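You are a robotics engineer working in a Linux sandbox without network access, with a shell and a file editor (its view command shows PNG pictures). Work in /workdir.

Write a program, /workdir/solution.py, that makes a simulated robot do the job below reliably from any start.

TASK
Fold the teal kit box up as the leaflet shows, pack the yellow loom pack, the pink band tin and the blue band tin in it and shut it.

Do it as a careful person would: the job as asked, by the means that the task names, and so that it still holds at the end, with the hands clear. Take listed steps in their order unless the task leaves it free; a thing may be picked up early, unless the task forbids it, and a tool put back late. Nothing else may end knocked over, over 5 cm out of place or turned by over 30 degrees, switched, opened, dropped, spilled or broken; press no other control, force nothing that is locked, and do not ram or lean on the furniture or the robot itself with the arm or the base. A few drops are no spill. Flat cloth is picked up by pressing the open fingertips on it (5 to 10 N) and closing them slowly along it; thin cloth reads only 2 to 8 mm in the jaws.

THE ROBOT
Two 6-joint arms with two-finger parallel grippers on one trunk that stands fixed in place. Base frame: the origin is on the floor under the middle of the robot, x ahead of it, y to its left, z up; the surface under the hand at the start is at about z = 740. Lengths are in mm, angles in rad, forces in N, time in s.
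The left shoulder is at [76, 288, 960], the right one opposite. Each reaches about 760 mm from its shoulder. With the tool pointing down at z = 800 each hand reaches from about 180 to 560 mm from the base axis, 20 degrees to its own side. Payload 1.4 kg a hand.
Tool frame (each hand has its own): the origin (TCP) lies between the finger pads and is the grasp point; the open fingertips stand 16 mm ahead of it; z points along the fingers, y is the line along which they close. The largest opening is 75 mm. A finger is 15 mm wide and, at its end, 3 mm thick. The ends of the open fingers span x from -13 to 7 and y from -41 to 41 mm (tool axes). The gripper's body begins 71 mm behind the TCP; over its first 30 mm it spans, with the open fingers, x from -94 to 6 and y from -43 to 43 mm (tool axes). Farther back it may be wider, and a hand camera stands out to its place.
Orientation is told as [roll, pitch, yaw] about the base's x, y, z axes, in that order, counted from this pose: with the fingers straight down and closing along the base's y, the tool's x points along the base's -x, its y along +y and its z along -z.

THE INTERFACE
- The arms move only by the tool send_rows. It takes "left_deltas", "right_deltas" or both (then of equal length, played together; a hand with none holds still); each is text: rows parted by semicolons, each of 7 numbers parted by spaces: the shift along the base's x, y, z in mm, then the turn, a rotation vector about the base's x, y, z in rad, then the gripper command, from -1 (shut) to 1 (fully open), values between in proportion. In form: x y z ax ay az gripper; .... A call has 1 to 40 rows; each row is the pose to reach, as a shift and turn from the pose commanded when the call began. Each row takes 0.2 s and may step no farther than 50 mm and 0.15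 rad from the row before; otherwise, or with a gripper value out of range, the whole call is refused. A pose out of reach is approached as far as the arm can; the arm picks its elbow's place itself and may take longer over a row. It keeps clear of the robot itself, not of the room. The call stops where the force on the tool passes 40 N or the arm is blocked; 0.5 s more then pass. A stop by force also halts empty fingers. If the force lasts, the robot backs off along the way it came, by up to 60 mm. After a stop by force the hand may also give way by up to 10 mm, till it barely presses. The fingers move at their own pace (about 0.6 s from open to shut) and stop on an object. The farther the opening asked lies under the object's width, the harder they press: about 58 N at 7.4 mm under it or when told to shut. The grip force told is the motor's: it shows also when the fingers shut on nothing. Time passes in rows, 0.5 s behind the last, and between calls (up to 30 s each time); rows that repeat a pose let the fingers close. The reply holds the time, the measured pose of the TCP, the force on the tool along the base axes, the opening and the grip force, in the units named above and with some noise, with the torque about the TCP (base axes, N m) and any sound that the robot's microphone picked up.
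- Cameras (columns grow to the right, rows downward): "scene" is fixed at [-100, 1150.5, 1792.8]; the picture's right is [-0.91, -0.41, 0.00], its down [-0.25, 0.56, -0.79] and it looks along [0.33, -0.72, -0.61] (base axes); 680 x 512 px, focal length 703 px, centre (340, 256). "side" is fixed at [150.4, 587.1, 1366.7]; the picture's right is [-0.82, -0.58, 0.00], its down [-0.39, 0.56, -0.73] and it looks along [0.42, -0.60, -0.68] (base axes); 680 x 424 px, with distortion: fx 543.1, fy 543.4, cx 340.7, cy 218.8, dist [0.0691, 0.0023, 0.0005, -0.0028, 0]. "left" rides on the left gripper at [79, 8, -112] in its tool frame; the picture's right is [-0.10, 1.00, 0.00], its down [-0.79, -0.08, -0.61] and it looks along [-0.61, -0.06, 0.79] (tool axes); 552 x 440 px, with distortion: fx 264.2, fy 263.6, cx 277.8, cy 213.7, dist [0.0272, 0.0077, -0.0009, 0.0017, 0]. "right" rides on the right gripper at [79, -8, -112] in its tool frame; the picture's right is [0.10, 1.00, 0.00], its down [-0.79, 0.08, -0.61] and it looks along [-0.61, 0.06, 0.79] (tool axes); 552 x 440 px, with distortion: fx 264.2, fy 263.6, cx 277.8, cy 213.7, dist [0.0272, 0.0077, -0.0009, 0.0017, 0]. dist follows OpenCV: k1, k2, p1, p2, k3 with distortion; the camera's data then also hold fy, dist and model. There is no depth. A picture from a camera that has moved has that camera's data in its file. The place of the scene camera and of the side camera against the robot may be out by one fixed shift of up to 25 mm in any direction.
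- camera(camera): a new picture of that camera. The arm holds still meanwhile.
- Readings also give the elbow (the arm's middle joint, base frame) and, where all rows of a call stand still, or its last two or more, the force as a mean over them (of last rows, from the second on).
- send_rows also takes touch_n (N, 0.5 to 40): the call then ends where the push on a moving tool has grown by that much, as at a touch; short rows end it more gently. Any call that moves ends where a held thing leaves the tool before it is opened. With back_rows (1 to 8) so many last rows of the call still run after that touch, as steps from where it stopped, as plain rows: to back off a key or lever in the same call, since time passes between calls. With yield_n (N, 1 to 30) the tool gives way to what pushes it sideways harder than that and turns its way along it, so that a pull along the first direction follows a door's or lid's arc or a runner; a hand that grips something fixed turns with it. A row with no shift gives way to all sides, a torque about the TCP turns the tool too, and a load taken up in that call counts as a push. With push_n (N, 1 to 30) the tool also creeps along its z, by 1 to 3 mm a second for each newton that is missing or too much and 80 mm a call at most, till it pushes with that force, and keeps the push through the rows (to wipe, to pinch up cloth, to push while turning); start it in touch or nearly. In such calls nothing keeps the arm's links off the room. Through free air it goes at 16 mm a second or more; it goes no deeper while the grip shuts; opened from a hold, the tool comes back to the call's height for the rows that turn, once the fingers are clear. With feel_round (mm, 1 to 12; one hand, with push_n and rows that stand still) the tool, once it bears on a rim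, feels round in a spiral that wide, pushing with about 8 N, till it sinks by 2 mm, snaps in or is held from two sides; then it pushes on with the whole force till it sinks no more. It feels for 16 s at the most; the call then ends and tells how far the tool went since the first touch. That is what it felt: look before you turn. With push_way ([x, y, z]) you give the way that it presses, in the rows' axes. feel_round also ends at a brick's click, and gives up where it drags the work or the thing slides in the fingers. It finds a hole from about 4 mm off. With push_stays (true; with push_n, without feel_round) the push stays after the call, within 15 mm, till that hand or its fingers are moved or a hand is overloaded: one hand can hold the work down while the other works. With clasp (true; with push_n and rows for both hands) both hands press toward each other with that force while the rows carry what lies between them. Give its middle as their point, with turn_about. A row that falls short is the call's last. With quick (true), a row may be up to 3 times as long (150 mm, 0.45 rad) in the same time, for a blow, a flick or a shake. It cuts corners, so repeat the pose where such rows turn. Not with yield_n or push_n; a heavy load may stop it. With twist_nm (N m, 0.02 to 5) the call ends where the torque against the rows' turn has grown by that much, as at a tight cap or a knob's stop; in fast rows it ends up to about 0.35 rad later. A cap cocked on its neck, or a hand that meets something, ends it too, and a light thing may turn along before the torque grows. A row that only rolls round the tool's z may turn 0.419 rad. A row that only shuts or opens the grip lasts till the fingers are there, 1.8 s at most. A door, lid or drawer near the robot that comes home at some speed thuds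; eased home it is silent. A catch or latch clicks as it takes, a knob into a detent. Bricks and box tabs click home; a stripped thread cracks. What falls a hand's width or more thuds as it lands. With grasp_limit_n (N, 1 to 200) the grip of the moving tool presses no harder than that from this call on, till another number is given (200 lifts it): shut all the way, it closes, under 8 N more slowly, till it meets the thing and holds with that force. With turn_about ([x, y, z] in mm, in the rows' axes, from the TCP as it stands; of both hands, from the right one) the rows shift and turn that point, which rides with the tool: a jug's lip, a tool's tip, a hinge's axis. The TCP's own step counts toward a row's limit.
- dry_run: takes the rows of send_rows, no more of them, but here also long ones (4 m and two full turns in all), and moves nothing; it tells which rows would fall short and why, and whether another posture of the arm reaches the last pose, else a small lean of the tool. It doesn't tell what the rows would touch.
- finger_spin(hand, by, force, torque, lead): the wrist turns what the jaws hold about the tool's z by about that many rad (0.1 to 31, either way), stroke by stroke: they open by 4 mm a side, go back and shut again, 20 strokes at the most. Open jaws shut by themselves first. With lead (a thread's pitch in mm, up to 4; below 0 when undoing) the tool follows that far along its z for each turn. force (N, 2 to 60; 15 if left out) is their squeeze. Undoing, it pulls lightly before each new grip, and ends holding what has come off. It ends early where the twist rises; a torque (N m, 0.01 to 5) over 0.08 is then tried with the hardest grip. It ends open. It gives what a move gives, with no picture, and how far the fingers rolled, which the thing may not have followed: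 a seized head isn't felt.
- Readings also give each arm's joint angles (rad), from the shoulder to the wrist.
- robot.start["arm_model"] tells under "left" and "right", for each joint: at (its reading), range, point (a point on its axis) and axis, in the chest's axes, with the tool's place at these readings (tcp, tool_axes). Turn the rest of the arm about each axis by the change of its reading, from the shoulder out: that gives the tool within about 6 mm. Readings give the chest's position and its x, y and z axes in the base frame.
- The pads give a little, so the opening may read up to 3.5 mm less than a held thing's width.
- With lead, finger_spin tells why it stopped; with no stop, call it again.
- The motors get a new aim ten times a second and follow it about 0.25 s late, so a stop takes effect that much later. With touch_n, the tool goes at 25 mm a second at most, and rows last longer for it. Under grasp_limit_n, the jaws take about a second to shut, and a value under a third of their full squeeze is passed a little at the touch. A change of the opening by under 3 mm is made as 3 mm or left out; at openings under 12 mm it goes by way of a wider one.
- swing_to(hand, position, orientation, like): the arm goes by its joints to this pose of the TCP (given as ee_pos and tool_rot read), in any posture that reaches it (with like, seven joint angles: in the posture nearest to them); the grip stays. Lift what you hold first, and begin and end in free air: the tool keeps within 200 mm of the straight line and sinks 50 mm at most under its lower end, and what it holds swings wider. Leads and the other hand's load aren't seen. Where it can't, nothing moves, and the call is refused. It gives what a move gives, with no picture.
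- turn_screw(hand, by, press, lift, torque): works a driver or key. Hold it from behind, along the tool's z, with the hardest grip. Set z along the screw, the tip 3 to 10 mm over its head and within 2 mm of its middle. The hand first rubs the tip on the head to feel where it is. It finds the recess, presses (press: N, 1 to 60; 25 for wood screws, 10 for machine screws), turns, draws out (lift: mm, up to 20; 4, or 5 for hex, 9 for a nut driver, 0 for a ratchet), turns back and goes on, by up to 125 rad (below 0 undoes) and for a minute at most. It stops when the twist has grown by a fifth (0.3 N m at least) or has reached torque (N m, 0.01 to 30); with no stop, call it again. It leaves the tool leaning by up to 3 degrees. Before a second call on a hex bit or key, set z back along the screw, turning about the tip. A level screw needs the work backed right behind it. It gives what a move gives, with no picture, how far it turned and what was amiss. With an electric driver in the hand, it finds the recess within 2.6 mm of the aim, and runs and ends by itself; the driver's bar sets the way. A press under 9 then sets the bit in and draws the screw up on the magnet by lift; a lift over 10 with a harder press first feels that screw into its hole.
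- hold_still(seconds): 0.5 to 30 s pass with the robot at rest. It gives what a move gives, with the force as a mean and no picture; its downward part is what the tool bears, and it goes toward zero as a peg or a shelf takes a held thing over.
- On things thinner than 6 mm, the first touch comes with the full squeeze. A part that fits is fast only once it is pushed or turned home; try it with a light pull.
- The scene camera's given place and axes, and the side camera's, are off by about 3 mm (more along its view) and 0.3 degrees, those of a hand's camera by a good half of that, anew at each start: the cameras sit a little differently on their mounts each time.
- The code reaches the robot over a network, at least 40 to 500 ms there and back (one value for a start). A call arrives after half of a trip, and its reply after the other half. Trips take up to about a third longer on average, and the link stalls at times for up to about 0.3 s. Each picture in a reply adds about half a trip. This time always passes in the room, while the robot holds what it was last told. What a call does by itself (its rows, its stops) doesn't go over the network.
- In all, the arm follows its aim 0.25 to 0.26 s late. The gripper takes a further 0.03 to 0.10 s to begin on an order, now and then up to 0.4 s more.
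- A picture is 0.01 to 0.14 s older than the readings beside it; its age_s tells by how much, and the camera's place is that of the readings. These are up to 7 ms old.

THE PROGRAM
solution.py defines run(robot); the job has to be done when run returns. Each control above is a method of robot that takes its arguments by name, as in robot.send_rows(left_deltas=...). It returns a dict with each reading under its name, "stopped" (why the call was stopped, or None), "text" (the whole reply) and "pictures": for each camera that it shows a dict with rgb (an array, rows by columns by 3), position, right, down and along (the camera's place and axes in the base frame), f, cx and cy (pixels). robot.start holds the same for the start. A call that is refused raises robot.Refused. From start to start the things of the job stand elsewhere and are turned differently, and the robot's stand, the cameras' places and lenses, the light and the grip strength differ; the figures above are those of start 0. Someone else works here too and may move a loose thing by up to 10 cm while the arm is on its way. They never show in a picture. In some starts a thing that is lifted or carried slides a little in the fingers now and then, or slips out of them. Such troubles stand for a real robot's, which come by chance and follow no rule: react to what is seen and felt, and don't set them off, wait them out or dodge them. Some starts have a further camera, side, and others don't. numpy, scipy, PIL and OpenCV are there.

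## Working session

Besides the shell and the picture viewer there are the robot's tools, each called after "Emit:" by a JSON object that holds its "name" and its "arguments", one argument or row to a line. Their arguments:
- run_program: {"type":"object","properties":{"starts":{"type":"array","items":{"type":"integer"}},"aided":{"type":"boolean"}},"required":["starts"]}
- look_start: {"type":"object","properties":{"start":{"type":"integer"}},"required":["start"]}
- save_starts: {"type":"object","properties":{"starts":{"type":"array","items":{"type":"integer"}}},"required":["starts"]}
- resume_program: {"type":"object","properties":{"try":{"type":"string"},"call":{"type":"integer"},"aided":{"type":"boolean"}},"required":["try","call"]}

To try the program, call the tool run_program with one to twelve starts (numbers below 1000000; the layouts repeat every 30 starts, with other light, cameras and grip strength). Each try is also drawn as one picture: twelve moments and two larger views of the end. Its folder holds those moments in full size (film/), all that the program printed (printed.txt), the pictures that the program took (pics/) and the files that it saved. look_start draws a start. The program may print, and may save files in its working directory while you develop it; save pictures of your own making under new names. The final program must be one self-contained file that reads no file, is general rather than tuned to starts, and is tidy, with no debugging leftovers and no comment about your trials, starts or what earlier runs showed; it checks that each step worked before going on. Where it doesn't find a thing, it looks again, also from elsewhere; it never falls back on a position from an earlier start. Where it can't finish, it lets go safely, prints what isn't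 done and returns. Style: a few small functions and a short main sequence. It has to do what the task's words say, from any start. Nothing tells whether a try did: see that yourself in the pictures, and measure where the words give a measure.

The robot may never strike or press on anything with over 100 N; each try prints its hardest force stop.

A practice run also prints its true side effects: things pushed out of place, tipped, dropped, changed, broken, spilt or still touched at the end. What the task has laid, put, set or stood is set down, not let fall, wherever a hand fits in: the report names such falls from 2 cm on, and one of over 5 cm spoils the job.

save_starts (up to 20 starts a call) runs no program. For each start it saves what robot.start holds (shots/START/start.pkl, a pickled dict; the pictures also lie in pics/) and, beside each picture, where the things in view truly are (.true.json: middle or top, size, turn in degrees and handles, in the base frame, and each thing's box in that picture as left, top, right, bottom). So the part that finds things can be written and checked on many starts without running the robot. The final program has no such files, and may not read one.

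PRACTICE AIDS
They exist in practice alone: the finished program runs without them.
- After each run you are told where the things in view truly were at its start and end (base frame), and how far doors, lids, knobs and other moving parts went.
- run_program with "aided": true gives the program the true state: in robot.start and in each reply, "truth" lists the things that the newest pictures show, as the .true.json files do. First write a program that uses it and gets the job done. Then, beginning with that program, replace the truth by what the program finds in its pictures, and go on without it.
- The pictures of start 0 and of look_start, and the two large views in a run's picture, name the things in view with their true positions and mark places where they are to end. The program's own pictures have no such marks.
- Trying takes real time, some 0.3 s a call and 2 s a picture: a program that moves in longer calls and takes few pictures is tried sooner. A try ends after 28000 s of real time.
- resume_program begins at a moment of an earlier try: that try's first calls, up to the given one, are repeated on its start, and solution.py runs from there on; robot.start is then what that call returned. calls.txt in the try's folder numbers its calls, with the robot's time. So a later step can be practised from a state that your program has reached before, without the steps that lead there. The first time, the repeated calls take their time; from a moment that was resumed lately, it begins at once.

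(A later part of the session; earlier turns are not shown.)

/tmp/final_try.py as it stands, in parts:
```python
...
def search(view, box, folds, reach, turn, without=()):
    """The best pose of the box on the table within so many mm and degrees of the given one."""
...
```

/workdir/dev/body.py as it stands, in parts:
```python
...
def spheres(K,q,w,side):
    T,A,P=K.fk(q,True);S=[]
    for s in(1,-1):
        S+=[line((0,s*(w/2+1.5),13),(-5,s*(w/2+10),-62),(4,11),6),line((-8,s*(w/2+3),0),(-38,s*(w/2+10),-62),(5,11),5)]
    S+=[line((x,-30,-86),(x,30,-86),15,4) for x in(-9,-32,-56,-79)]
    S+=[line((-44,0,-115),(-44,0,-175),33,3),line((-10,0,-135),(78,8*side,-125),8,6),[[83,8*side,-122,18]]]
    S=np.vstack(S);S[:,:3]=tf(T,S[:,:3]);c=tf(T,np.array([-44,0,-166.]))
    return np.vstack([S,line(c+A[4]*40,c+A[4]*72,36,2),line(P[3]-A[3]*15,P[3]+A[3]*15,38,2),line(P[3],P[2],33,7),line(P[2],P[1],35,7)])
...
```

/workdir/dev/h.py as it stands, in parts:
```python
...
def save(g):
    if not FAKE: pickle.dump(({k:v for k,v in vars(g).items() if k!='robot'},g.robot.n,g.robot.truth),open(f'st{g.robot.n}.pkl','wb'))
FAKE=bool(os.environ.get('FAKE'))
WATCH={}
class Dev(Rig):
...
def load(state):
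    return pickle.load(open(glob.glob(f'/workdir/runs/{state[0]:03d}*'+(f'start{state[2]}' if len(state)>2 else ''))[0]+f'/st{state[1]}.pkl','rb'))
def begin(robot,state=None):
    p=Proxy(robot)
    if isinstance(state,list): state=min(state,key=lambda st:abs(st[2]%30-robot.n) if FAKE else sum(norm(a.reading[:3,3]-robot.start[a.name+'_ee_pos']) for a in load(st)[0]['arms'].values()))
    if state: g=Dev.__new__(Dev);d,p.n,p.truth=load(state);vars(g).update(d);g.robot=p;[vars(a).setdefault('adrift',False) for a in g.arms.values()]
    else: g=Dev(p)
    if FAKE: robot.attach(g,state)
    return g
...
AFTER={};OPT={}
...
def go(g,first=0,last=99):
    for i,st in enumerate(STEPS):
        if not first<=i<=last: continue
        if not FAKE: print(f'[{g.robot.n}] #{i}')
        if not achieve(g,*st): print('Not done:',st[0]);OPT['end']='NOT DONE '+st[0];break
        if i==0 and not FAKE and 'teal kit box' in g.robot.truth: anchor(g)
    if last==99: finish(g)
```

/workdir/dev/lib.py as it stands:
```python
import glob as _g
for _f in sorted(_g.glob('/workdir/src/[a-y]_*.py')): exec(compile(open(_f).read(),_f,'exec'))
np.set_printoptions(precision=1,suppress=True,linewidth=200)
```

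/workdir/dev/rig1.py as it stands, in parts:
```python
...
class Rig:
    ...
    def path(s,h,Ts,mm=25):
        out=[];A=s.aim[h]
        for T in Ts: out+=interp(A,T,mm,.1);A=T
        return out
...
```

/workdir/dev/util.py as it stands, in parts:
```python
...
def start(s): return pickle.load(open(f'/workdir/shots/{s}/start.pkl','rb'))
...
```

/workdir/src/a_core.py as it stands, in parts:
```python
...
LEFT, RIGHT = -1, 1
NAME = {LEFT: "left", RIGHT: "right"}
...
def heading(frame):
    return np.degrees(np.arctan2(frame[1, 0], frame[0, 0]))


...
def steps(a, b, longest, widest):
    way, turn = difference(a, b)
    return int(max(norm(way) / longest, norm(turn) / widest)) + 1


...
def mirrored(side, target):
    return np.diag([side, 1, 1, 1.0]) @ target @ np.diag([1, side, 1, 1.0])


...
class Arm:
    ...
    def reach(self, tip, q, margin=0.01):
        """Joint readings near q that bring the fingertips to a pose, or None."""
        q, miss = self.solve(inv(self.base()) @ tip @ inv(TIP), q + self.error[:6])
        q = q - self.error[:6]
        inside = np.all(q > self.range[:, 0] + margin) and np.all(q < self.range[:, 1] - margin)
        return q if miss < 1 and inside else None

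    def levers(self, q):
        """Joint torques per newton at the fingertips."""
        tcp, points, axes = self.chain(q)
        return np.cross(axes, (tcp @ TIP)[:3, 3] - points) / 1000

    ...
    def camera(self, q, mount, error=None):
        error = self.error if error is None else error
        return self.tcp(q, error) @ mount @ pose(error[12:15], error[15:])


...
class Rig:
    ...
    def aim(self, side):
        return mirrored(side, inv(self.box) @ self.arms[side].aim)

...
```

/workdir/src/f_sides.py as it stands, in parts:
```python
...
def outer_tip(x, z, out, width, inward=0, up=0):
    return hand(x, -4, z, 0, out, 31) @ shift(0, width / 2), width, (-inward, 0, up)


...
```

```bash
cd /workdir && ls runs/152_start401/pics | grep png | tail -12; python3 - <<'E'
from PIL import Image
import numpy as np
fs=['251_left','274_right','288_right','322_right','332_right','343_right']
ims=[np.array(Image.open(f'runs/152_start401/pics/{f}.png').convert('RGB')) for f in fs]
ims=[np.clip((i/255.)**.65*255,0,255).astype(np.uint8) for i in ims]
Image.fromarray(np.vstack([np.hstack(ims[:3]),np.hstack(ims[3:])])).save('pics/a.png')
E
sed -n 250,345p runs/152_start401/calls.txt | tr '\n' ';' | cut -c1-2500
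```

```text
274_right.png
288_right.png
322_right.png
332_right.png
343_right.png
367_right.png
376_right.png
388_right.png
411_right.png
420_right.png
432_right.png
455_right.png
250 291.5 s send_rows;251 291.6 s dry_run;252 293.8 s send_rows;253 293.9 s camera;254 295.0 s dry_run;255 298.6 s send_rows;256 298.7 s dry_run;257 303.3 s send_rows;258 303.4 s dry_run;259 305.3 s send_rows;260 305.4 s dry_run;261 309.2 s send_rows;262 309.3 s dry_run;263 311.9 s send_rows;264 312.0 s dry_run;265 313.2 s send_rows;266 313.3 s dry_run;267 315.9 s send_rows;268 316.0 s dry_run;269 319.0 s send_rows;270 319.1 s dry_run;271 321.0 s send_rows;272 321.1 s dry_run;273 322.9 s send_rows;274 323.0 s dry_run;275 326.4 s send_rows;276 326.6 s dry_run;277 331.1 s send_rows;278 331.2 s dry_run;279 333.3 s send_rows;280 333.4 s dry_run;281 333.5 s dry_run;282 336.1 s send_rows;283 336.2 s dry_run;284 338.0 s send_rows;285 338.1 s camera;286 339.2 s dry_run;287 340.2 s send_rows;288 340.3 s dry_run;289 342.3 s send_rows;290 342.4 s dry_run;291 344.2 s send_rows;292 344.3 s dry_run;293 346.5 s send_rows;294 346.6 s camera;295 347.7 s dry_run;296 348.7 s send_rows;297 348.8 s dry_run;298 350.8 s send_rows;299 350.9 s dry_run;300 352.8 s send_rows;301 352.9 s dry_run;302 356.9 s send_rows;303 356.9 s dry_run;304 359.1 s send_rows;305 359.2 s camera;306 359.9 s dry_run;307 364.9 s send_rows;308 365.0 s dry_run;309 367.0 s send_rows;310 367.1 s dry_run;311 371.3 s send_rows;312 371.4 s dry_run;313 375.0 s send_rows;314 375.1 s dry_run;315 378.1 s send_rows;316 378.2 s dry_run;317 380.0 s send_rows;318 380.1 s dry_run;319 383.5 s send_rows;320 383.6 s dry_run;321 385.2 s send_rows;322 385.2 s dry_run;323 385.3 s dry_run;324 387.9 s send_rows;325 388.0 s dry_run;326 389.8 s send_rows;327 389.9 s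 camera;328 390.9 s dry_run;329 391.9 s send_rows;330 392.0 s dry_run;331 393.8 s send_rows;332 393.9 s dry_run;333 395.7 s send_rows;334 395.8 s dry_run;335 397.9 s send_rows;336 398.0 s camera;337 399.2 s dry_run;338 400.1 s send_rows;339 400.2 s dry_run;340 402.0 s send_rows;341 402.1 s dry_run;342 403.9 s send_rows;343 404.0 s dry_run;344 408.0 s send_rows;345 408.1 s dry_run;
```

View /workdir/pics/a.png

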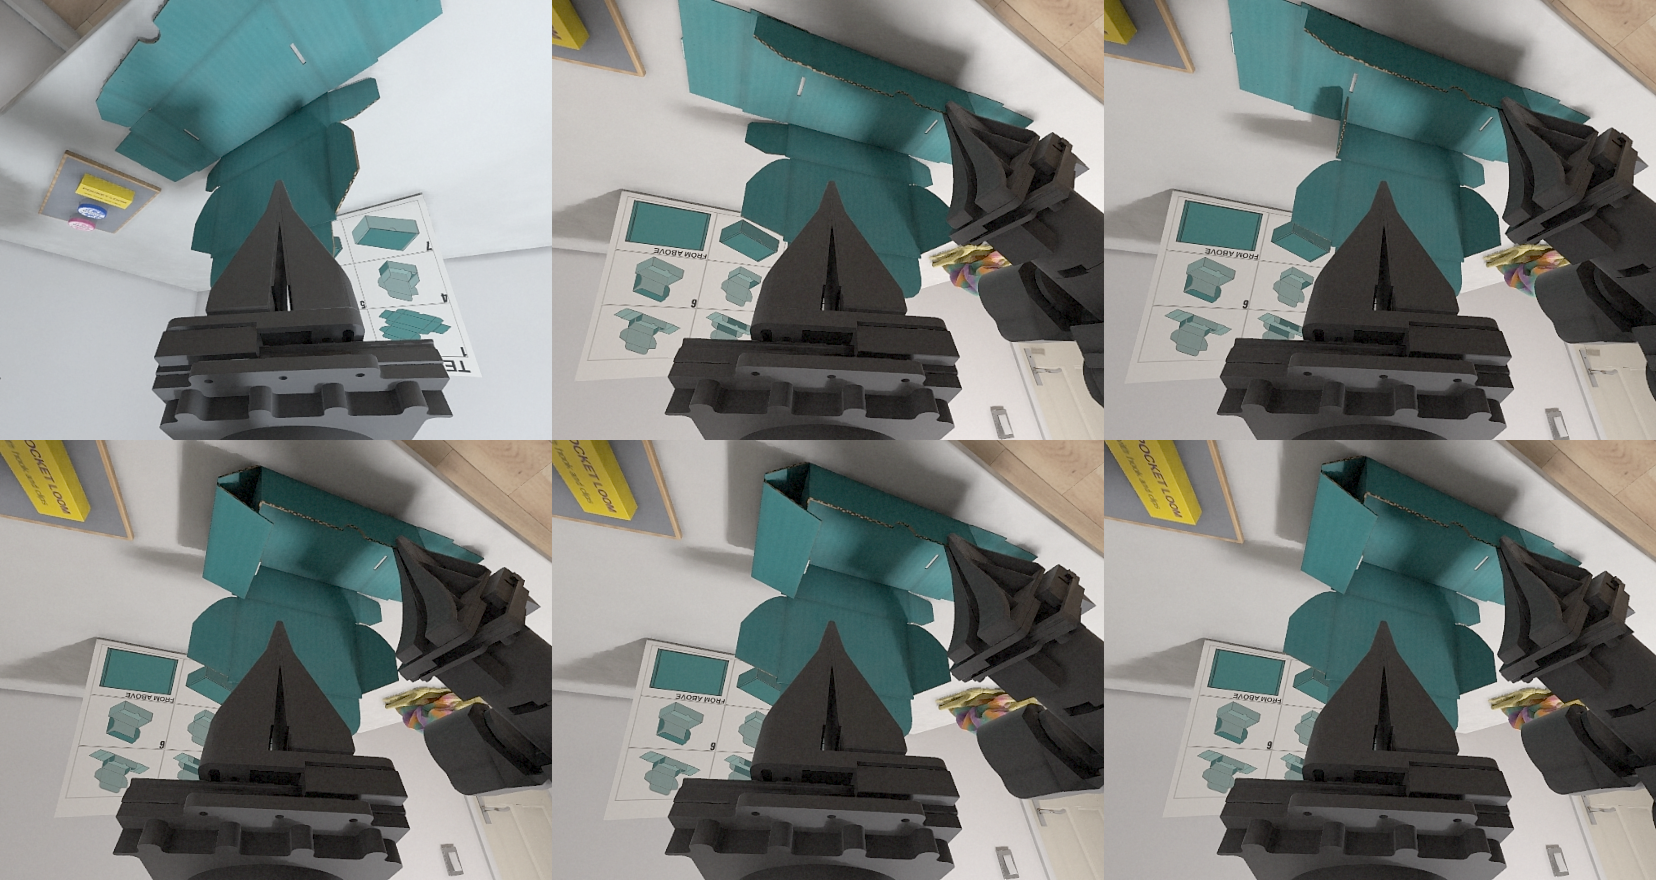

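```bash
cd /workdir && cat > solution.py <<'E'
import sys;sys.path.insert(0,'/workdir/dev')
from h import *
AFTER.update(raise_side='',pinch_side='scene',lock_side='scene',raise_side_again='')
WATCH.update(pinch_side='scene side',lock_side='')
lib.DEBUG=not FAKE
@main
def run(robot):
    go(begin(robot),0,5)
E
cat src/f_sides.py | sed -n 85,131p; cat /tmp/lg.sh; cat dev/tr.py; grep -h "dry\|click" runs/151_*/log.txt | cut -c1-200 | head -60
```

```text
    rig.move(side, outer_tip(105, 24, 45, 75, 0.5), outer_tip(89, 26, 45, 75, 1.5), outer_tip(89, 26, 36, 60, 1.5, -0.5),
             outer_tip(89, 25, 28, 48, 1, -1.5), step=8, wait=0)


def pinch_side(rig, side):
    """Pinches the double wall together over the ears and shears it down, so that its tabs enter their slots."""
    grip, rig.heard = rig.aim(-side), ""
    rig.move(side, inner_tip(55, 35, 20, 36, 0, -2), inner_tip(64, 24, 8, 24, 0, -1.5), step=10)
    pinch = (outer_tip(87, 22, -3, 17), outer_tip(87, 22, 4, 12, up=0.5), outer_tip(86.5, 22, 12, 0, up=0.5),
             outer_tip(84, 22, 0, 0, up=-2))
    rig.together({side: pinch, -side: [(grip, None, (0, 0, -force)) for force in (6, 6, 6, 15)]}, step=6, wait=2)
    if not 4 < rig.arms[side].opening < 7.5:
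        raise Trouble("a side wall did not roll over")
    rig.box = rig.box @ shift(side * (rig.tip(side)[0, 3] - 83.3))
    if rig.box[1, 3] > 175:
        carry(rig, spot(385, 160, 8), side)
    lean = -16
    rig.move(side, outer_tip(84, 22, lean, 0, up=-5), step=6, wait=2)
    for farther in (-24, -28, -32) if side == RIGHT else ():
        if "click" in rig.heard or not rig.attempt(side, outer_tip(84, 22, farther, 0, up=-13.5), step=6, wait=2):
            break
        lean = farther
    rig.move(side, outer_tip(84, 22, lean, 0), inner_tip(76, 22, lean + 4, 18 - lean / 2), inner_tip(71, 26, 0, 26),
             inner_tip(71, 70, 5, 26), step=15, wait=0)
    if "click" not in rig.heard:
        look(rig, side, ("outer", side))
        if rig.folds["outer", side] < 80:
            raise Trouble("a side wall sprang open")


def lock_side(rig, side):
    """Presses on the top of a double wall till its tabs click into the floor; the other hand lets go."""
    def tip(z, force=0):
        return shift(83, 0, z) @ rz(30 if side == RIGHT else 0) @ hand(yaw=90, front=26), 0, (0, 0, -force)

    rig.move(side, tip(80), tip(60), step=20, wait=0)
    rig.move(side, tip(53), tip(53, 14), step=4)
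    if "click" not in rig.heard:
        let_go(rig)
    if "click" not in rig.heard and push_back_wall(rig, -side, 3.5):
        rig.move(side, tip(53, 5), tip(53, 14), tip(53, 5), tip(53, 24))
        leave_back_wall(rig, -side)
    lift_off(rig, side)
    rig.move(side, hand(*READY), step=30, wait=0)
    if "click" not in rig.heard:
        raise Trouble("the tabs of a side wall did not click")
    rig.folds.update({"back": 90, ("outer", side): 90, ("top", side): 90, ("inner", side): 90})
#!/bin/bash
# usage: lg.sh run start from to
sed -n "$3,$4p" /workdir/runs/$1*_start$2/log.txt | sed -E 's/ (r|l)(be|fe|iw|ow|wt)=(8[3-9]|9[0-6])//g' | cut -c1-${5:-170}
"""python3 dev/tr.py run start from to : aims and tips in the box frame"""
import os,sys;os.environ['FAKE']='1';sys.path.insert(0,'/workdir/dev')
from h import *
run,st,a,b=map(int,sys.argv[1:5]);last={}
for n in range(a,b+1):
    try: d,_,tr=load((run,n,st))
    except FileNotFoundError: continue
    g=Dev.__new__(Dev);vars(g).update(d)
    for s in NAME:
        k=g.arms[s].command.tobytes()
        if last.get(s)!=k: print(n,NAME[s][0],'aim',g.aim(s)[:3,3],'at',g.tip(s)[:3,3],'F',felt(g,s),'w',g.arms[s].opening)
        last[s]=k
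   ! 302 heard: click
   ! 371 heard: click
   ! 277 heard: click
   ! 346 heard: click
   ! 277 heard: click
   ! 346 heard: click
   ! 287 heard: click
   ! 356 heard: click
   ! 283 heard: click
   ! 352 heard: click
   ! 286 heard: click
   ! 355 heard: click
   ! 316 heard: click
   ! 385 heard: click
   ! 270 heard: click
   ! 339 heard: click
   ! 266 heard: click
   ! 335 heard: click
   ! 275 heard: click
   ! 344 heard: click
   ! 292 heard: click
   ! 361 heard: click
   ! 260 heard: click
   ! 329 heard: click
```

Emit:
{"name": "run_program", "arguments": {
  "starts": [401],
  "aided": true
}}

```text
start 401: the program ran to its end; ended at 384 s after 329 calls; force stops 0; side effects: none; picture: runs/153_start401/film.png
truly, at the start (base frame, mm): teal kit box middle [436.0, 145.0, 741.0], turned -78.0 degrees; yellow loom pack middle [427.0, -85.0, 760.0], turned 16.0 degrees; teal kit box inside top [439.0, 146.0, 742.0], turned -78.0 degrees; pink band tin middle [468.0, -229.0, 758.0], turned 16.0 degrees; blue band tin middle [447.0, -157.0, 759.0], turned 16.0 degrees; teal kit box front wall middle [362.0, 129.0, 741.0], turned to 0.0 degrees (shut 90.0, open 0.0); teal kit box left front ear middle [340.0, 232.0, 741.0], turned to -0.0 degrees (shut 90.0, open 0.0); teal kit box right front ear middle [385.0, 26.0, 741.0], turned to -0.0 degrees (shut 90.0, open 0.0); teal kit box left outer wall middle [412.0, 253.0, 741.0], turned to -0.0 degrees (shut 90.0, open 0.0); teal kit box right outer wall middle [459.0, 36.0, 741.0], turned to 0.0 degrees (shut 90.0, open 0.0); teal kit box left wall top middle [406.0, 280.0, 741.0], turned to -0.0 degrees (shut 90.0, open 0.0); teal kit box right wall top middle [465.0,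 10.0, 741.0], turned to -0.1 degrees (shut 90.0, open 0.0); teal kit box left inner wall middle [400.0, 306.0, 741.0], turned to -0.0 degrees (shut 90.0, open 0.0); teal kit box back wall middle [510.0, 161.0, 741.0], turned to -0.0 degrees (shut 90.0, open 0.0); teal kit box right inner wall middle [471.0, -16.0, 741.0], turned to -0.0 degrees (shut 90.0, open 0.0); teal kit box left back ear middle [486.0, 264.0, 741.0], turned to 0.0 degrees (shut 90.0, open 0.0)
truly, at the end (base frame, mm): teal kit box middle [387.0, 159.0, 741.0], turned -82.0 degrees; yellow loom pack middle [426.0, -85.0, 758.0], turned 16.0 degrees; teal kit box inside top [391.0, 159.0, 742.0], turned -82.0 degrees; pink band tin middle [468.0, -229.0, 757.0], turned 16.0 degrees; blue band tin middle [447.0, -157.0, 757.0], turned 16.0 degrees; teal kit box left inner wall middle [363.0, 322.0, 743.0], turned to 0.7 degrees (shut 90.0, open 0.0); teal kit box left lid wing middle [416.0, 256.0, 843.0], turned to 37.1 degrees (shut 90.0, open 0.0); teal kit box right lid wing middle [454.0, 71.0, 843.0], turned to 0.1 degrees (shut 90.0, open 0.0); teal kit box right wall top middle [399.0, 76.0, 791.0], turned to 90.2 degrees (shut 90.0, open 0.0); teal kit box left front ear middle [334.0, 254.0, 765.0], turned to 34.4 degrees (shut 90.0, open 0.0); teal kit box left wall top middle [367.0, 296.0, 742.0], turned to 0.9 degrees (shut 90.0, open 0.0); teal kit box right outer wall middle [399.0, 73.0, 766.0], turned to 89.4 degrees (shut 90.0, open 0.0); teal kit box right front ear middle [369.0, 72.0, 765.0], turned to 89.4 degrees (shut 90.0, open 0.0); teal kit box left outer wall middle [371.0, 268.0, 741.0], turned to 1.0 degrees (shut 90.0, open 0.0); teal kit box right inner wall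 middle [398.0, 79.0, 767.0], turned to 89.0 degrees (shut 90.0, open 0.0); teal kit box right back ear middle [428.0, 80.0, 765.0], turned to 89.4 degrees (shut 90.0, open 0.0)
truly, parts that move: teal kit box front wall turns from 90 (shut) to 0 (open) degrees: 0 at the start, 0 to 93.6 on the way, 89.2 at the end; teal kit box left front ear turns from 90 (shut) to 0 (open) degrees: -0 at the start, -0 to 84.6 on the way, 34.4 at the end; teal kit box right front ear turns from 90 (shut) to 0 (open) degrees: -0 at the start, -0 to 172 on the way, 89.4 at the end; teal kit box left outer wall turns from 90 (shut) to 0 (open) degrees: -0 at the start, -0 to 2.6 on the way, 1 at the end; teal kit box right outer wall turns from 90 (shut) to 0 (open) degrees: 0 at the start, 0 to 90.6 on the way, 89.4 at the end; teal kit box left wall top turns from 90 (shut) to 0 (open) degrees: -0 at the start, -0 to 0.9 on the way, 0.9 at the end; teal kit box right wall top turns from 90 (shut) to 0 (open) degrees: -0.1 at the start, -0.3 to 90.2 on the way, 90.2 at the end; teal kit box left inner wall turns from 90 (shut) to 0 (open) degrees: -0 at the start, -0 to 0.7 on the way, 0.7 at the end
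finished
```

```bash
cd /workdir && sed -n '/#5/,$p' runs/153_start401/log.txt | cut -c1-200
```

```text
[243] #5
agreeing 228 {} [264] box [ 0. -3.  0.] 1 tilt 0 bw=87 fw=89 lbe=-17 lfe=34 llw=37
agreeing 189 {'rbe': 85} [277] box [ 3. -1.  0.] 1 tilt 0 bw=81 fw=89 lbe=-17 lfe=34 llw=37
[283] > raise_side 1
[295] > pinch_side 1
[297] pinch_side:92 r aim [75.9 -4.  22.3] at [74.7 -6.  19.9] F [ 0.6 -0.1 -0.7] w 24.4
[299] box [2. 0. 0.] 1 tilt 0 bw=82 fw=89 lfe=34 rbe=90 rfe=91 riw=84 row=90 rwt=70
[301] pinch_side:95 r aim [84. -4. 22.] at [85.4 -6.6 19.5] F [-0.2  0.1 -1.8] w 5.7
[301] pinch_side:95 l aim [ 45.4 -56.   36. ] at [ 46.1 -53.5  33.9] F [  1.1  -0.8 -12.6] w 1.5
[303] box [ 5. -0.  0.] 0 tilt 0 bw=83 fw=88 lfe=34 rbe=90 rfe=90 riw=109 row=90 rwt=71
[307] pinch_side:102 r aim [84. -4. 22.] at [79.1 -4.7 24.3] F [ 1.4  1.2 -3.4] w 10.2
[309] box [-3.  1.  3.] 2 tilt 2 bw=83 fw=89 lfe=34 rbe=90 rfe=90 riw=100 row=91 rwt=81
   ! dry right hand would fall short: row 4, 5, 6 (row 4: the arm would meet the other arm; short by 8.0 mm and 0.035 rad; no clear posture reaches the last pose from here; it does with the tool turne
[312] pinch_side:107 r aim [84.  -4.  68.9] at [85.  -4.9 65.8] F [ 0.2 -0.4  1. ] w 25.6
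[314] box [-3. -1.  0.] 1 tilt 0 fw=89 lfe=34 rbe=89 rfe=89 riw=103 row=90 rwt=76
agreeing 126 {'row': 93} [317] box [ 0. -3.  0.] -1 tilt 0 bw=83 fw=89 lbe=-14 lfe=34 llw=37 rwt=76
[318] box [ 0. -3.  0.] -1 tilt 0 bw=83 fw=89 lbe=-14 lfe=34 llw=37 rwt=76
[318] > lock_side 1
[320] lock_side:120 r aim [83.  0. 60.] at [82.3 -0.8 59.1] F [-0.2  0.3 -0.2] w 0.0
[322] lock_side:121 r aim [83.  0. 53.] at [83.7 -2.7 49.2] F [  0.3  -0.3 -13.1] w 0.0
   ! 324 heard: click
[328] lock_side:128 r aim [190. -25. 110.] at [191.7 -24.9 108.7] F [ 0.1 -0.1  0.2] w 0.0
[329] box [ 1. -2.  0.] -1 tilt 0 lfe=34 llw=37 rbe=89 rfe=89 riw=89 row=89 rwt=90
```

```bash
cd /workdir && sed -n 35,84p src/f_sides.py; cat dev/fk.py | head -40; cat /tmp/fk.sh
```

```text
    rig.move(side, (sweep[0], 0, FREE), *sweep[1:3], step=25, wait=0)
    rig.move(side, *sweep[3:-1], (sweep[-1], None, (-1, -2.5, 0)), step=10, wait=2)
    rig.move(side, (hand(44, -20, 30, 80, 36, 12), None, FREE), hand(70, -15, 75, 70, 36, 12), step=15, wait=0)
    rig.folds["front ear", side] = 88


def push_back_wall(rig, side, force):
    """Pushes the back wall upright from behind: while it leans back, its ear holds the side wall's top up.
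    Tells whether the hand reached there."""
    reached = rig.attempt(side, (hand(*READY), 0, FREE), *BEHIND, step=25, wait=0)
    if reached:
        rig.move(side, hand(62, 66, 44, 0, 50, 3), (hand(62, 58, 44, 0, 50, 3), None, (0, -force, 0)), step=6)
    return reached


def leave_back_wall(rig, side):
    rig.move(side, (BEHIND[-1], None, FREE), *BEHIND[-2::-1], hand(*READY), step=25, wait=0)


def inner_tip(x, z, out, width=0, inward=0, up=0):
    """A hand astride a side wall, given by the place of its inner fingertip."""
    return hand(x, -4, z, 0, out, 31) @ shift(0, -width / 2), width, (-inward, 0, up)


def outer_tip(x, z, out, width, inward=0, up=0):
    return hand(x, -4, z, 0, out, 31) @ shift(0, width / 2), width, (-inward, 0, up)


def raise_side(rig, side):
    """Tilts the box to get a finger under a flat side flap, raises that and turns its end over the ears."""
    def under(wall, top):
        """A point of the inner wall's underside at these angles of the creases."""
        return (85.7 + 50 * cos(wall) + 4.7 * cos(wall + top / 2) + 30 * cos(wall + top),
                0.75 + 50 * sin(wall) + 4.7 * sin(wall + top / 2) + 30 * sin(wall + top))

    grip, tilt = rig.aim(-side), np.interp(rig.box[1, 3], (150, 220), (9, 5))
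    rig.move(side, inner_tip(205, 70, 35), inner_tip(205, 12, 45), step=25, wait=0)
    rig.move(-side, (grip, None, FREE), shift(85, 0, 13) @ ry(tilt) @ shift(-85) @ grip, step=8)
    rig.move(side, inner_tip(178, 12, 45), step=10, wait=0)
    rig.move(-side, grip, (grip, None, (0, 0, -15)), step=8)
    rig.move(side, inner_tip(165, 25, 45), inner_tip(*under(30, 18), 45, 0, 0.5, 0.5),
             inner_tip(*under(50, 28), 42, 0, 1), inner_tip(*under(70, 35), 35, 0, 1.3))
    rig.move(side, inner_tip(*under(88, 45), 30, 36, 1.5, -0.5), inner_tip(*under(91, 70), 30, 54, 1, -1.5),
             inner_tip(53, 50, 30, 45, 0.5, -2), step=10, wait=0)
    rig.folds.update({("outer", side): 60, ("top", side): 44, ("inner", side): 66})


def raise_side_again(rig, side):
    """Pushes a wall that has sprung open upright with one finger, and its end down with the other."""
    rig.move(side, outer_tip(175, 70, 40, 75), outer_tip(140, 18, 45, 75), step=25, wait=0)
"""python3 dev/fk.py 0,1,2 : kinematic check of solution.py"""
import os,sys,runpy,traceback;os.environ['FAKE']='1';sys.path.insert(0,'/workdir/dev')
from h import *
os.makedirs('/tmp/fk',exist_ok=True);os.chdir('/tmp/fk')
for n in (range(30) if sys.argv[1]=='all' else eval('['+sys.argv[1]+']')):
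    r=Fake(n)
    try: runpy.run_path(sys.argv[2] if len(sys.argv)>2 else '/workdir/solution.py')['run'](r);e='ok'
    except Trouble as x: e='FAIL '+str(x)+' '+' '.join(f'{t.name}:{t.lineno}' for t in traceback.extract_tb(x.__traceback__) if ('/src/' in t.filename and 'a_core' not in t.filename) or 'solution' in t.filename)
    print(n,e,round(r.t),'s',*[f'| {k} {v}' for k,v in r.worst.items()],flush=True)
#!/bin/bash
cd /workdir; python3 dev/fk.py $1 $2 | sed 's/| pinch_side:1[0-9]*l wrist[0-9]* //g; s/| lock_side:1[0-9]*l wrist[0-9]* //g; s/| lift_off:30l wrist[0-9]*//'
```

```bash
cd /workdir && grep -l "dry" runs/1[2-5]*/log.txt | while read f; do echo $f; grep "dry" $f | cut -c1-150; done | tail -60; cat dev/body.py
```

```text
runs/142_start283/log.txt
   ! dry right hand would fall short: row 1, 2, 3, 4 (row 1: the arm would meet the other arm; short by 5.0 mm and 0.035 rad; no clear posture reaches
   ! dry right hand would fall short: row 2, 3, 4 (row 2: the arm would meet the other arm; short by 10.0 mm and 0.07 rad; no clear posture reaches th
runs/144_start291/log.txt
   ! dry right hand would fall short: row 1, 2, 3 (row 1: the arm would meet the other arm; short by 5.0 mm and 0.035 rad; no clear posture reaches th
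runs/153_start401/log.txt
   ! dry right hand would fall short: row 4, 5, 6 (row 4: the arm would meet the other arm; short by 8.0 mm and 0.035 rad; no clear posture reaches th
import numpy as np,cv2
from kin import *
from util import proj,camT
from scipy.spatial import ConvexHull
def boxp(x,y,z): return np.array([[a,b,c] for a in x for b in y for c in z],float)
def cyl(a,b,r,n=10):
    a,b=np.array(a,float),np.array(b,float);d=(b-a)/np.linalg.norm(b-a);u=np.cross(d,[.3,.5,.8]);u/=np.linalg.norm(u);v=np.cross(d,u)
    c=r*(np.cos(t:=np.arange(n)*2*np.pi/n)[:,None]*u+np.sin(t)[:,None]*v);return np.vstack([a+c,b+c])
def hand(w,side):
    out={}
    for s in(1,-1):
        F=np.vstack([boxp((-5,6),(0,3),(16,)),boxp((-45,6),(0,22),(-60,)),boxp((-45,6),(0,22),(-71,))]);F[:,1]=(F[:,1]+w/2)*s;out['f%d'%s]=F
    out['base']=boxp((-90,6),(-w/2-26,w/2+26),(-51,-71)) if w<10 else boxp((-90,6),(w/2,w/2+26),(-51,-71))
    if w>=10: out['base2']=boxp((-90,6),(-w/2,-w/2-26),(-51,-71))
    out['palm']=boxp((-94,6),(-43,43),(-71,-101))
    out['motor']=cyl((-44,0,-100),(-44,0,-150),33)
    out['rod']=cyl((-15,0,-112),(80,8*side,-116),7)
    out['cam']=boxp((68,96),(8*side-12,8*side+12),(-128,-104))
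    return out
def draw(im,p,C,parts,col):
    for V in parts:
        uv=proj(p,C,V).astype(np.float32);cv2.polylines(im,[(cv2.convexHull(uv)*16).astype(np.int32)],True,col,1,cv2.LINE_AA,4)
def tf(T,V): return V@T[:3,:3].T+T[:3,3]
def line(a,b,r,n): return np.c_[np.linspace(a,b,n),np.linspace(*(r if np.ndim(r) else (r,r)),n)]
def spheres(K,q,w,side):
    T,A,P=K.fk(q,True);S=[]
    for s in(1,-1):
        S+=[line((0,s*(w/2+1.5),13),(-5,s*(w/2+10),-62),(4,11),6),line((-8,s*(w/2+3),0),(-38,s*(w/2+10),-62),(5,11),5)]
    S+=[line((x,-30,-86),(x,30,-86),15,4) for x in(-9,-32,-56,-79)]
    S+=[line((-44,0,-115),(-44,0,-175),33,3),line((-10,0,-135),(78,8*side,-125),8,6),[[83,8*side,-122,18]]]
    S=np.vstack(S);S[:,:3]=tf(T,S[:,:3]);c=tf(T,np.array([-44,0,-166.]))
    return np.vstack([S,line(c+A[4]*40,c+A[4]*72,36,2),line(P[3]-A[3]*15,P[3]+A[3]*15,38,2),line(P[3],P[2],33,7),line(P[2],P[1],35,7)])
def gap(a,b): return (np.linalg.norm(a[:,None,:3]-b[None,:,:3],axis=2)-a[:,3:]-b[:,3]).min()
def beam(a,x=150,z0=850,z1=900,which=False):
    a=a[:-4];d=np.hypot(np.maximum(a[:,0]-x,0),np.maximum(np.maximum(z0-a[:,2],a[:,2]-z1),0))-a[:,3];d[41:48]+=20
    if which: return d.min(),d.argmin()
    return d.min()
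```

```bash
cd /workdir && cat > /tmp/gap.py <<'E'
import os,sys;os.environ['FAKE']='1';sys.path.insert(0,'/workdir/dev')
from h import *
import re
np.set_printoptions(precision=0,suppress=True,linewidth=200)
def state(run,n,st):
    d,_,tr=load((run,n,st));g=Dev.__new__(Dev);vars(g).update(d);return g
def cmdq(g,s,target,push,box):
    a=g.arms[s];tip=box@mirrored(s,target);q=a.reach(tip,a.goal)
    if q is None: return None
    f=box[:3,:3]@np.multiply(push,(s,1,1));return q+a.levers(q)@f/a.STIFFNESS
def gaps(g,st,box,lean,grip=None,up=-13.5,lp=-15):
    K={k:kin.Kin(util.start(st%30)['arm_model'][k]) for k in NAME.values()}
    qr=cmdq(g,RIGHT,outer_tip(84,22,lean,0)[0],(0,0,up),box);ql=cmdq(g,LEFT,g.aim(LEFT) if grip is None else grip,(0,0,lp),box)
    if qr is None or ql is None: return None
    A,B=body.spheres(K['left'],ql,1,1),body.spheres(K['right'],qr,6,-1)
    D=np.linalg.norm(A[:,None,:3]-B[None,:,:3],axis=2)-A[:,3:]-B[:,3]
    i,j=np.unravel_index(D.argmin(),D.shape)
    return round(D.min()),int(i),int(j),round(D[48:].min()),round(D[:,48:].min())
def find(run,st):
    """the last saved state in which the right hand is at lean -16"""
    out=[]
    for f in glob.glob(f'/workdir/runs/{run}_start{st}/st*.pkl'):
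        n=int(re.search(r'st(\d+).pkl',f)[1])
        if 200<n<420:
            g=state(run,n,st)
            if g.holder==LEFT and steps(g.aim(RIGHT),outer_tip(84,22,-16,0)[0],3,.02)==1: out.append(n)
    return min(out) if out else None
if __name__=='__main__':
  for run,st in [(153,401),(142,283),(144,291)]+[(151,s) for s in (*range(330,341),351)]:
    n=find(run,st)
    if n is None: print(run,st,None);continue
    g=state(run,n,st);print(run,st,n,g.box[:2,3],round(heading(g.box)+90),round(g.goods_edge),[gaps(g,st,g.box,l) for l in (-16,-24,-28,-32)])
E
python3 /tmp/gap.py; grep -B3 -A3 "dry" runs/142_start283/log.txt runs/144_start291/log.txt | cut -c1-330
```

```text
153 401 307 [385. 160.] 8 -79 [(74, 34, 40, 105, 89), (46, 35, 40, 77, 62), (32, 35, 40, 63, 48), (19, 35, 40, 51, 34)]
142 283 269 [383. 114.] 5 -163 [(69, 36, 40, 100, 91), (41, 36, 40, 73, 65), (27, 36, 40, 60, 51), (13, 36, 40, 47, 37)]
144 291 369 [385. 160.] 8 -44 [(78, 36, 40, 108, 93), (50, 36, 40, 80, 64), (36, 36, 40, 68, 49), None]
151 330 302 [385. 148.] 7 -130 [(82, 35, 40, 112, 99), (54, 35, 40, 84, 71), (41, 35, 40, 71, 56), (28, 36, 40, 59, 41)]
151 331 277 [409.  87.] 5 -193 [(87, 36, 40, 119, 107), (59, 36, 40, 93, 80), (46, 36, 40, 80, 66), (33, 37, 40, 66, 52)]
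151 332 277 [386.  84.] 5 -234 [(88, 35, 40, 119, 112), (60, 35, 40, 90, 85), (46, 35, 40, 76, 71), (33, 35, 40, 63, 57)]
151 333 287 [388.  81.] 8 -259 [(80, 35, 40, 116, 103), (53, 35, 40, 88, 79), (40, 35, 40, 75, 65), (26, 36, 40, 63, 51)]
151 334 283 [382. 137.] 6 -137 [(71, 35, 40, 102, 91), (43, 35, 40, 73, 63), (30, 35, 40, 60, 49), (17, 36, 40, 49, 35)]
151 335 286 [416. 145.] 7 -136 [(72, 35, 40, 101, 90), (45, 35, 40, 73, 63), (31, 35, 40, 60, 50), None]
151 336 316 [383. 134.] 5 -140 [(72, 34, 40, 103, 91), (44, 35, 40, 74, 64), (30, 35, 40, 61, 50), (17, 35, 40, 49, 36)]
151 337 270 [384. 105.] 6 -170 [(76, 35, 40, 106, 99), (48, 36, 40, 77, 71), (34, 36, 40, 64, 57), (20, 36, 40, 52, 43)]
151 338 266 [384.  82.] 5 -224 [(91, 35, 40, 122, 112), (63, 35, 40, 93, 85), (49, 35, 40, 80, 71), (36, 35, 40, 67, 57)]
151 339 275 [385.  97.] 7 -182 [(87, 36, 40, 120, 105), (60, 36, 40, 90, 78), (46, 36, 40, 74, 64), (34, 37, 40, 59, 50)]
151 340 292 [388. 112.] 7 -166 [(77, 34, 40, 109, 101), (49, 34, 40, 80, 74), (36, 34, 40, 66, 60), (22, 35, 40, 53, 46)]
151 351 260 [385. 160.] 8 -45 [(77, 36, 40, 107, 93), (49, 36, 40, 80, 64), (36, 36, 40, 67, 49), None]
runs/142_start283/log.txt-agreeing 173 {'rbe': 82} [245] box [ 2. -1.  0.] 0 tilt 0 bw=76 fw=89 lbe=-15 lfe=34 llw=39
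runs/142_start283/log.txt-[251] > raise_side 1
runs/142_start283/log.txt-[263] > pinch_side 1
runs/142_start283/log.txt:   ! dry right hand would fall short: row 1, 2, 3, 4 (row 1: the arm would meet the other arm; short by 5.0 mm and 0.035 rad; no clear posture reaches the last pose from here; it does with the tool turned by [0.14, 0.227, -0.035] rad about the base axes)
runs/142_start283/log.txt-Trying to fold and lock the right side: a move would fall short
runs/142_start283/log.txt-   at make_side:64 pinch_side:99
runs/142_start283/log.txt-agreeing 203 {'row': 49} [283] box [ 4. -3.  0.] 0 tilt 0 bw=82 fw=89 lbe=-14 lfe=34 llw=39 riw=66
runs/142_start283/log.txt-agreeing 207 {} [294] box [ 4. -3.  0.] 0 tilt 0 bw=82 fw=89 lbe=-14 lfe=34 llw=39 riw=66
runs/142_start283/log.txt-[304] > pinch_side 1
runs/142_start283/log.txt:   ! dry right hand would fall short: row 2, 3, 4 (row 2: the arm would meet the other arm; short by 10.0 mm and 0.07 rad; no clear posture reaches the last pose from here; it does with the tool turned by [0.122, 0.227, -0.035] rad about the base axes)
runs/142_start283/log.txt-Trying to fold and lock the right side: a move would fall short
runs/142_start283/log.txt-   at make_side:64 pinch_side:99
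runs/142_start283/log.txt-agreeing 191 {'row': 93} [324] box [ 1. -4.  1.] -2 tilt 1 bw=86 fw=89 lbe=-14 lfe=34 llw=39 rwt=78
--
runs/144_start291/log.txt-[349] > raise_side 1
runs/144_start291/log.txt-[361] > pinch_side 1
runs/144_start291/log.txt:   ! dry right hand would fall short: row 1, 2, 3 (row 1: the arm would meet the other arm; short by 5.0 mm and 0.035 rad; no clear posture reaches the last pose from here; it does with the tool turned by [0.14, 0.209, -0.017] rad about the base axes)
runs/144_start291/log.txt-   ! 374 heard: click
runs/144_start291/log.txt-[375] box [-7.  3.  1.] 1 tilt 0 fw=89 lfe=34 llw=43 rbe=89 rfe=89 riw=96 row=90 rwt=83
runs/144_start291/log.txt-[375] > lock_side 1
```

```bash
cd /workdir && cat > solution.py <<'E'
import numpy as np
def run(robot):
    for k in ('left','right'): print(k,robot.start[k+'_ee_pos'],robot.start[k+'_tool_rot'],robot.start[k+'_grip_width'],robot.start[k+'_wrist_force'])
    T={}
    for c in ('scene','side','left','right'):
        r=robot.camera(camera=c)
        for t in r.get('truth') or []: T[t['name']]=t
    print(' '.join(f"{''.join(w[0] for w in n[13:].split())}={t['now']:.0f}" for n,t in T.items() if 'now' in t))
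    print({k:v for k,v in T['teal kit box'].items() if k in('centre','yaw','tilt')})
E
echo ok
```

```text
ok
```

Emit:
{"name": "resume_program", "arguments": {
  "try": "152_start401",
  "call": 279,
  "aided": true
}}

```text
start 401: the program ran to its end; ended at 334 s after 4 calls; force stops 0; side effects: kit box front is still touched; kit box right side is still touched; kit box right inner is still touched; picture: runs/154_start401/film.png
truly, at the start (base frame, mm): teal kit box middle [436.0, 145.0, 741.0], turned -78.0 degrees; yellow loom pack middle [427.0, -85.0, 760.0], turned 16.0 degrees; teal kit box inside top [439.0, 146.0, 742.0], turned -78.0 degrees; pink band tin middle [468.0, -229.0, 758.0], turned 16.0 degrees; blue band tin middle [447.0, -157.0, 759.0], turned 16.0 degrees; teal kit box front wall middle [362.0, 129.0, 741.0], turned to 0.0 degrees (shut 90.0, open 0.0); teal kit box left front ear middle [340.0, 232.0, 741.0], turned to -0.0 degrees (shut 90.0, open 0.0); teal kit box right front ear middle [385.0, 26.0, 741.0], turned to -0.0 degrees (shut 90.0, open 0.0); teal kit box left outer wall middle [412.0, 253.0, 741.0], turned to -0.0 degrees (shut 90.0, open 0.0); teal kit box right outer wall middle [459.0, 36.0, 741.0], turned to 0.0 degrees (shut 90.0, open 0.0); teal kit box left wall top middle [406.0, 280.0, 741.0], turned to -0.0 degrees (shut 90.0, open 0.0); teal kit box right wall top middle [465.0, 10.0, 741.0], turned to -0.1 degrees (shut 90.0, open 0.0); teal kit box left inner wall middle [400.0, 306.0, 741.0], turned to -0.0 degrees (shut 90.0, open 0.0); teal kit box back wall middle [510.0, 161.0, 741.0], turned to -0.0 degrees (shut 90.0, open 0.0); teal kit box right inner wall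 middle [471.0, -16.0, 741.0], turned to -0.0 degrees (shut 90.0, open 0.0); teal kit box left back ear middle [486.0, 264.0, 741.0], turned to 0.0 degrees (shut 90.0, open 0.0)
truly, at the end (base frame, mm): teal kit box middle [387.0, 158.0, 742.0], turned -81.0 degrees; yellow loom pack middle [425.0, -85.0, 758.0], turned 16.0 degrees; teal kit box inside top [391.0, 159.0, 743.0], turned -81.0 degrees; pink band tin middle [467.0, -229.0, 757.0], turned 16.0 degrees; blue band tin middle [446.0, -157.0, 757.0], turned 16.0 degrees; teal kit box right inner wall middle [399.0, 78.0, 770.0], turned to 111.1 degrees (shut 90.0, open 0.0); teal kit box right front ear middle [371.0, 71.0, 767.0], turned to 89.9 degrees (shut 90.0, open 0.0); teal kit box right outer wall middle [400.0, 74.0, 768.0], turned to 90.5 degrees (shut 90.0, open 0.0); teal kit box right wall top middle [400.0, 76.0, 794.0], turned to 69.1 degrees (shut 90.0, open 0.0); teal kit box right back ear middle [432.0, 81.0, 769.0], turned to 90.0 degrees (shut 90.0, open 0.0); teal kit box left front ear middle [333.0, 253.0, 764.0], turned to 34.1 degrees (shut 90.0, open 0.0); teal kit box front wall middle [336.0, 150.0, 767.0], turned to 88.8 degrees (shut 90.0, open 0.0); teal kit box left outer wall middle [371.0, 268.0, 741.0], turned to 0.9 degrees (shut 90.0, open 0.0); teal kit box right lid wing middle [466.0, 74.0, 844.0], turned to 0.1 degrees (shut 90.0, open 0.0); teal kit box left wall top middle [367.0, 295.0, 741.0], turned to 0.9 degrees (shut 90.0, open 0.0); teal kit box back wall middle [441.0, 166.0, 767.0], turned to 81.8 degrees (shut 90.0, open 0.0)
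truly, parts that move: teal kit box front wall turns from 90 (shut) to 0 (open) degrees: 0 at the start, -0.2 to 92.1 on the way, 88.8 at the end; teal kit box left front ear turns from 90 (shut) to 0 (open) degrees: -0 at the start, -0 to 84.9 on the way, 34.1 at the end; teal kit box right front ear turns from 90 (shut) to 0 (open) degrees: -0 at the start, -0 to 172 on the way, 89.9 at the end; teal kit box left outer wall turns from 90 (shut) to 0 (open) degrees: -0 at the start, -0 to 2.6 on the way, 0.9 at the end; teal kit box right outer wall turns from 90 (shut) to 0 (open) degrees: 0 at the start, 0 to 90.5 on the way, 90.5 at the end; teal kit box left wall top turns from 90 (shut) to 0 (open) degrees: -0 at the start, -0 to 0.9 on the way, 0.9 at the end; teal kit box right wall top turns from 90 (shut) to 0 (open) degrees: -0.1 at the start, -0.3 to 70.1 on the way, 69.1 at the end; teal kit box left inner wall turns from 90 (shut) to 0 (open) degrees: -0 at the start, -0 to 0.6 on the way, 0.6 at the end
left [322.3, 212.5, 787.2] [-0.085, -0.829, -1.305] 1.4 [0.2, 3.1, 16.4]
right [384.7, 77.8, 783.5] [-0.268, -0.511, 0.244] 10.4 [-3.0, -9.4, 7.0]
riw=111 rfe=90 row=90 rwt=69 rbe=90 lfe=34 fw=89 low=1 rlw=0 lwt=1 bw=82
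{'centre': [387.0, 158.0, 742.0], 'yaw': -81.0, 'tilt': 1}
```

```bash
cd /workdir && ls runs/154_start401/pics; python3 - <<'E'
from PIL import Image
import numpy as np,glob
fs=sorted(glob.glob('runs/154_start401/pics/*.png'))[-4:]
print(fs)
ims=[Image.open(f).convert('RGB') for f in fs]
W=Image.new('RGB',(1400,960))
for i,im in enumerate(ims):
    a=np.clip((np.array(im)/255.)**.6*255,0,255).astype(np.uint8)
    W.paste(Image.fromarray(a),((i%2)*700,(i//2)*515))
W.save('pics/a.png')
E
```

```text
318_scene.json
318_scene.png
319_side.json
319_side.png
320_left.json
320_left.png
321_right.json
321_right.png
['runs/154_start401/pics/318_scene.png', 'runs/154_start401/pics/319_side.png', 'runs/154_start401/pics/320_left.png', 'runs/154_start401/pics/321_right.png']
```

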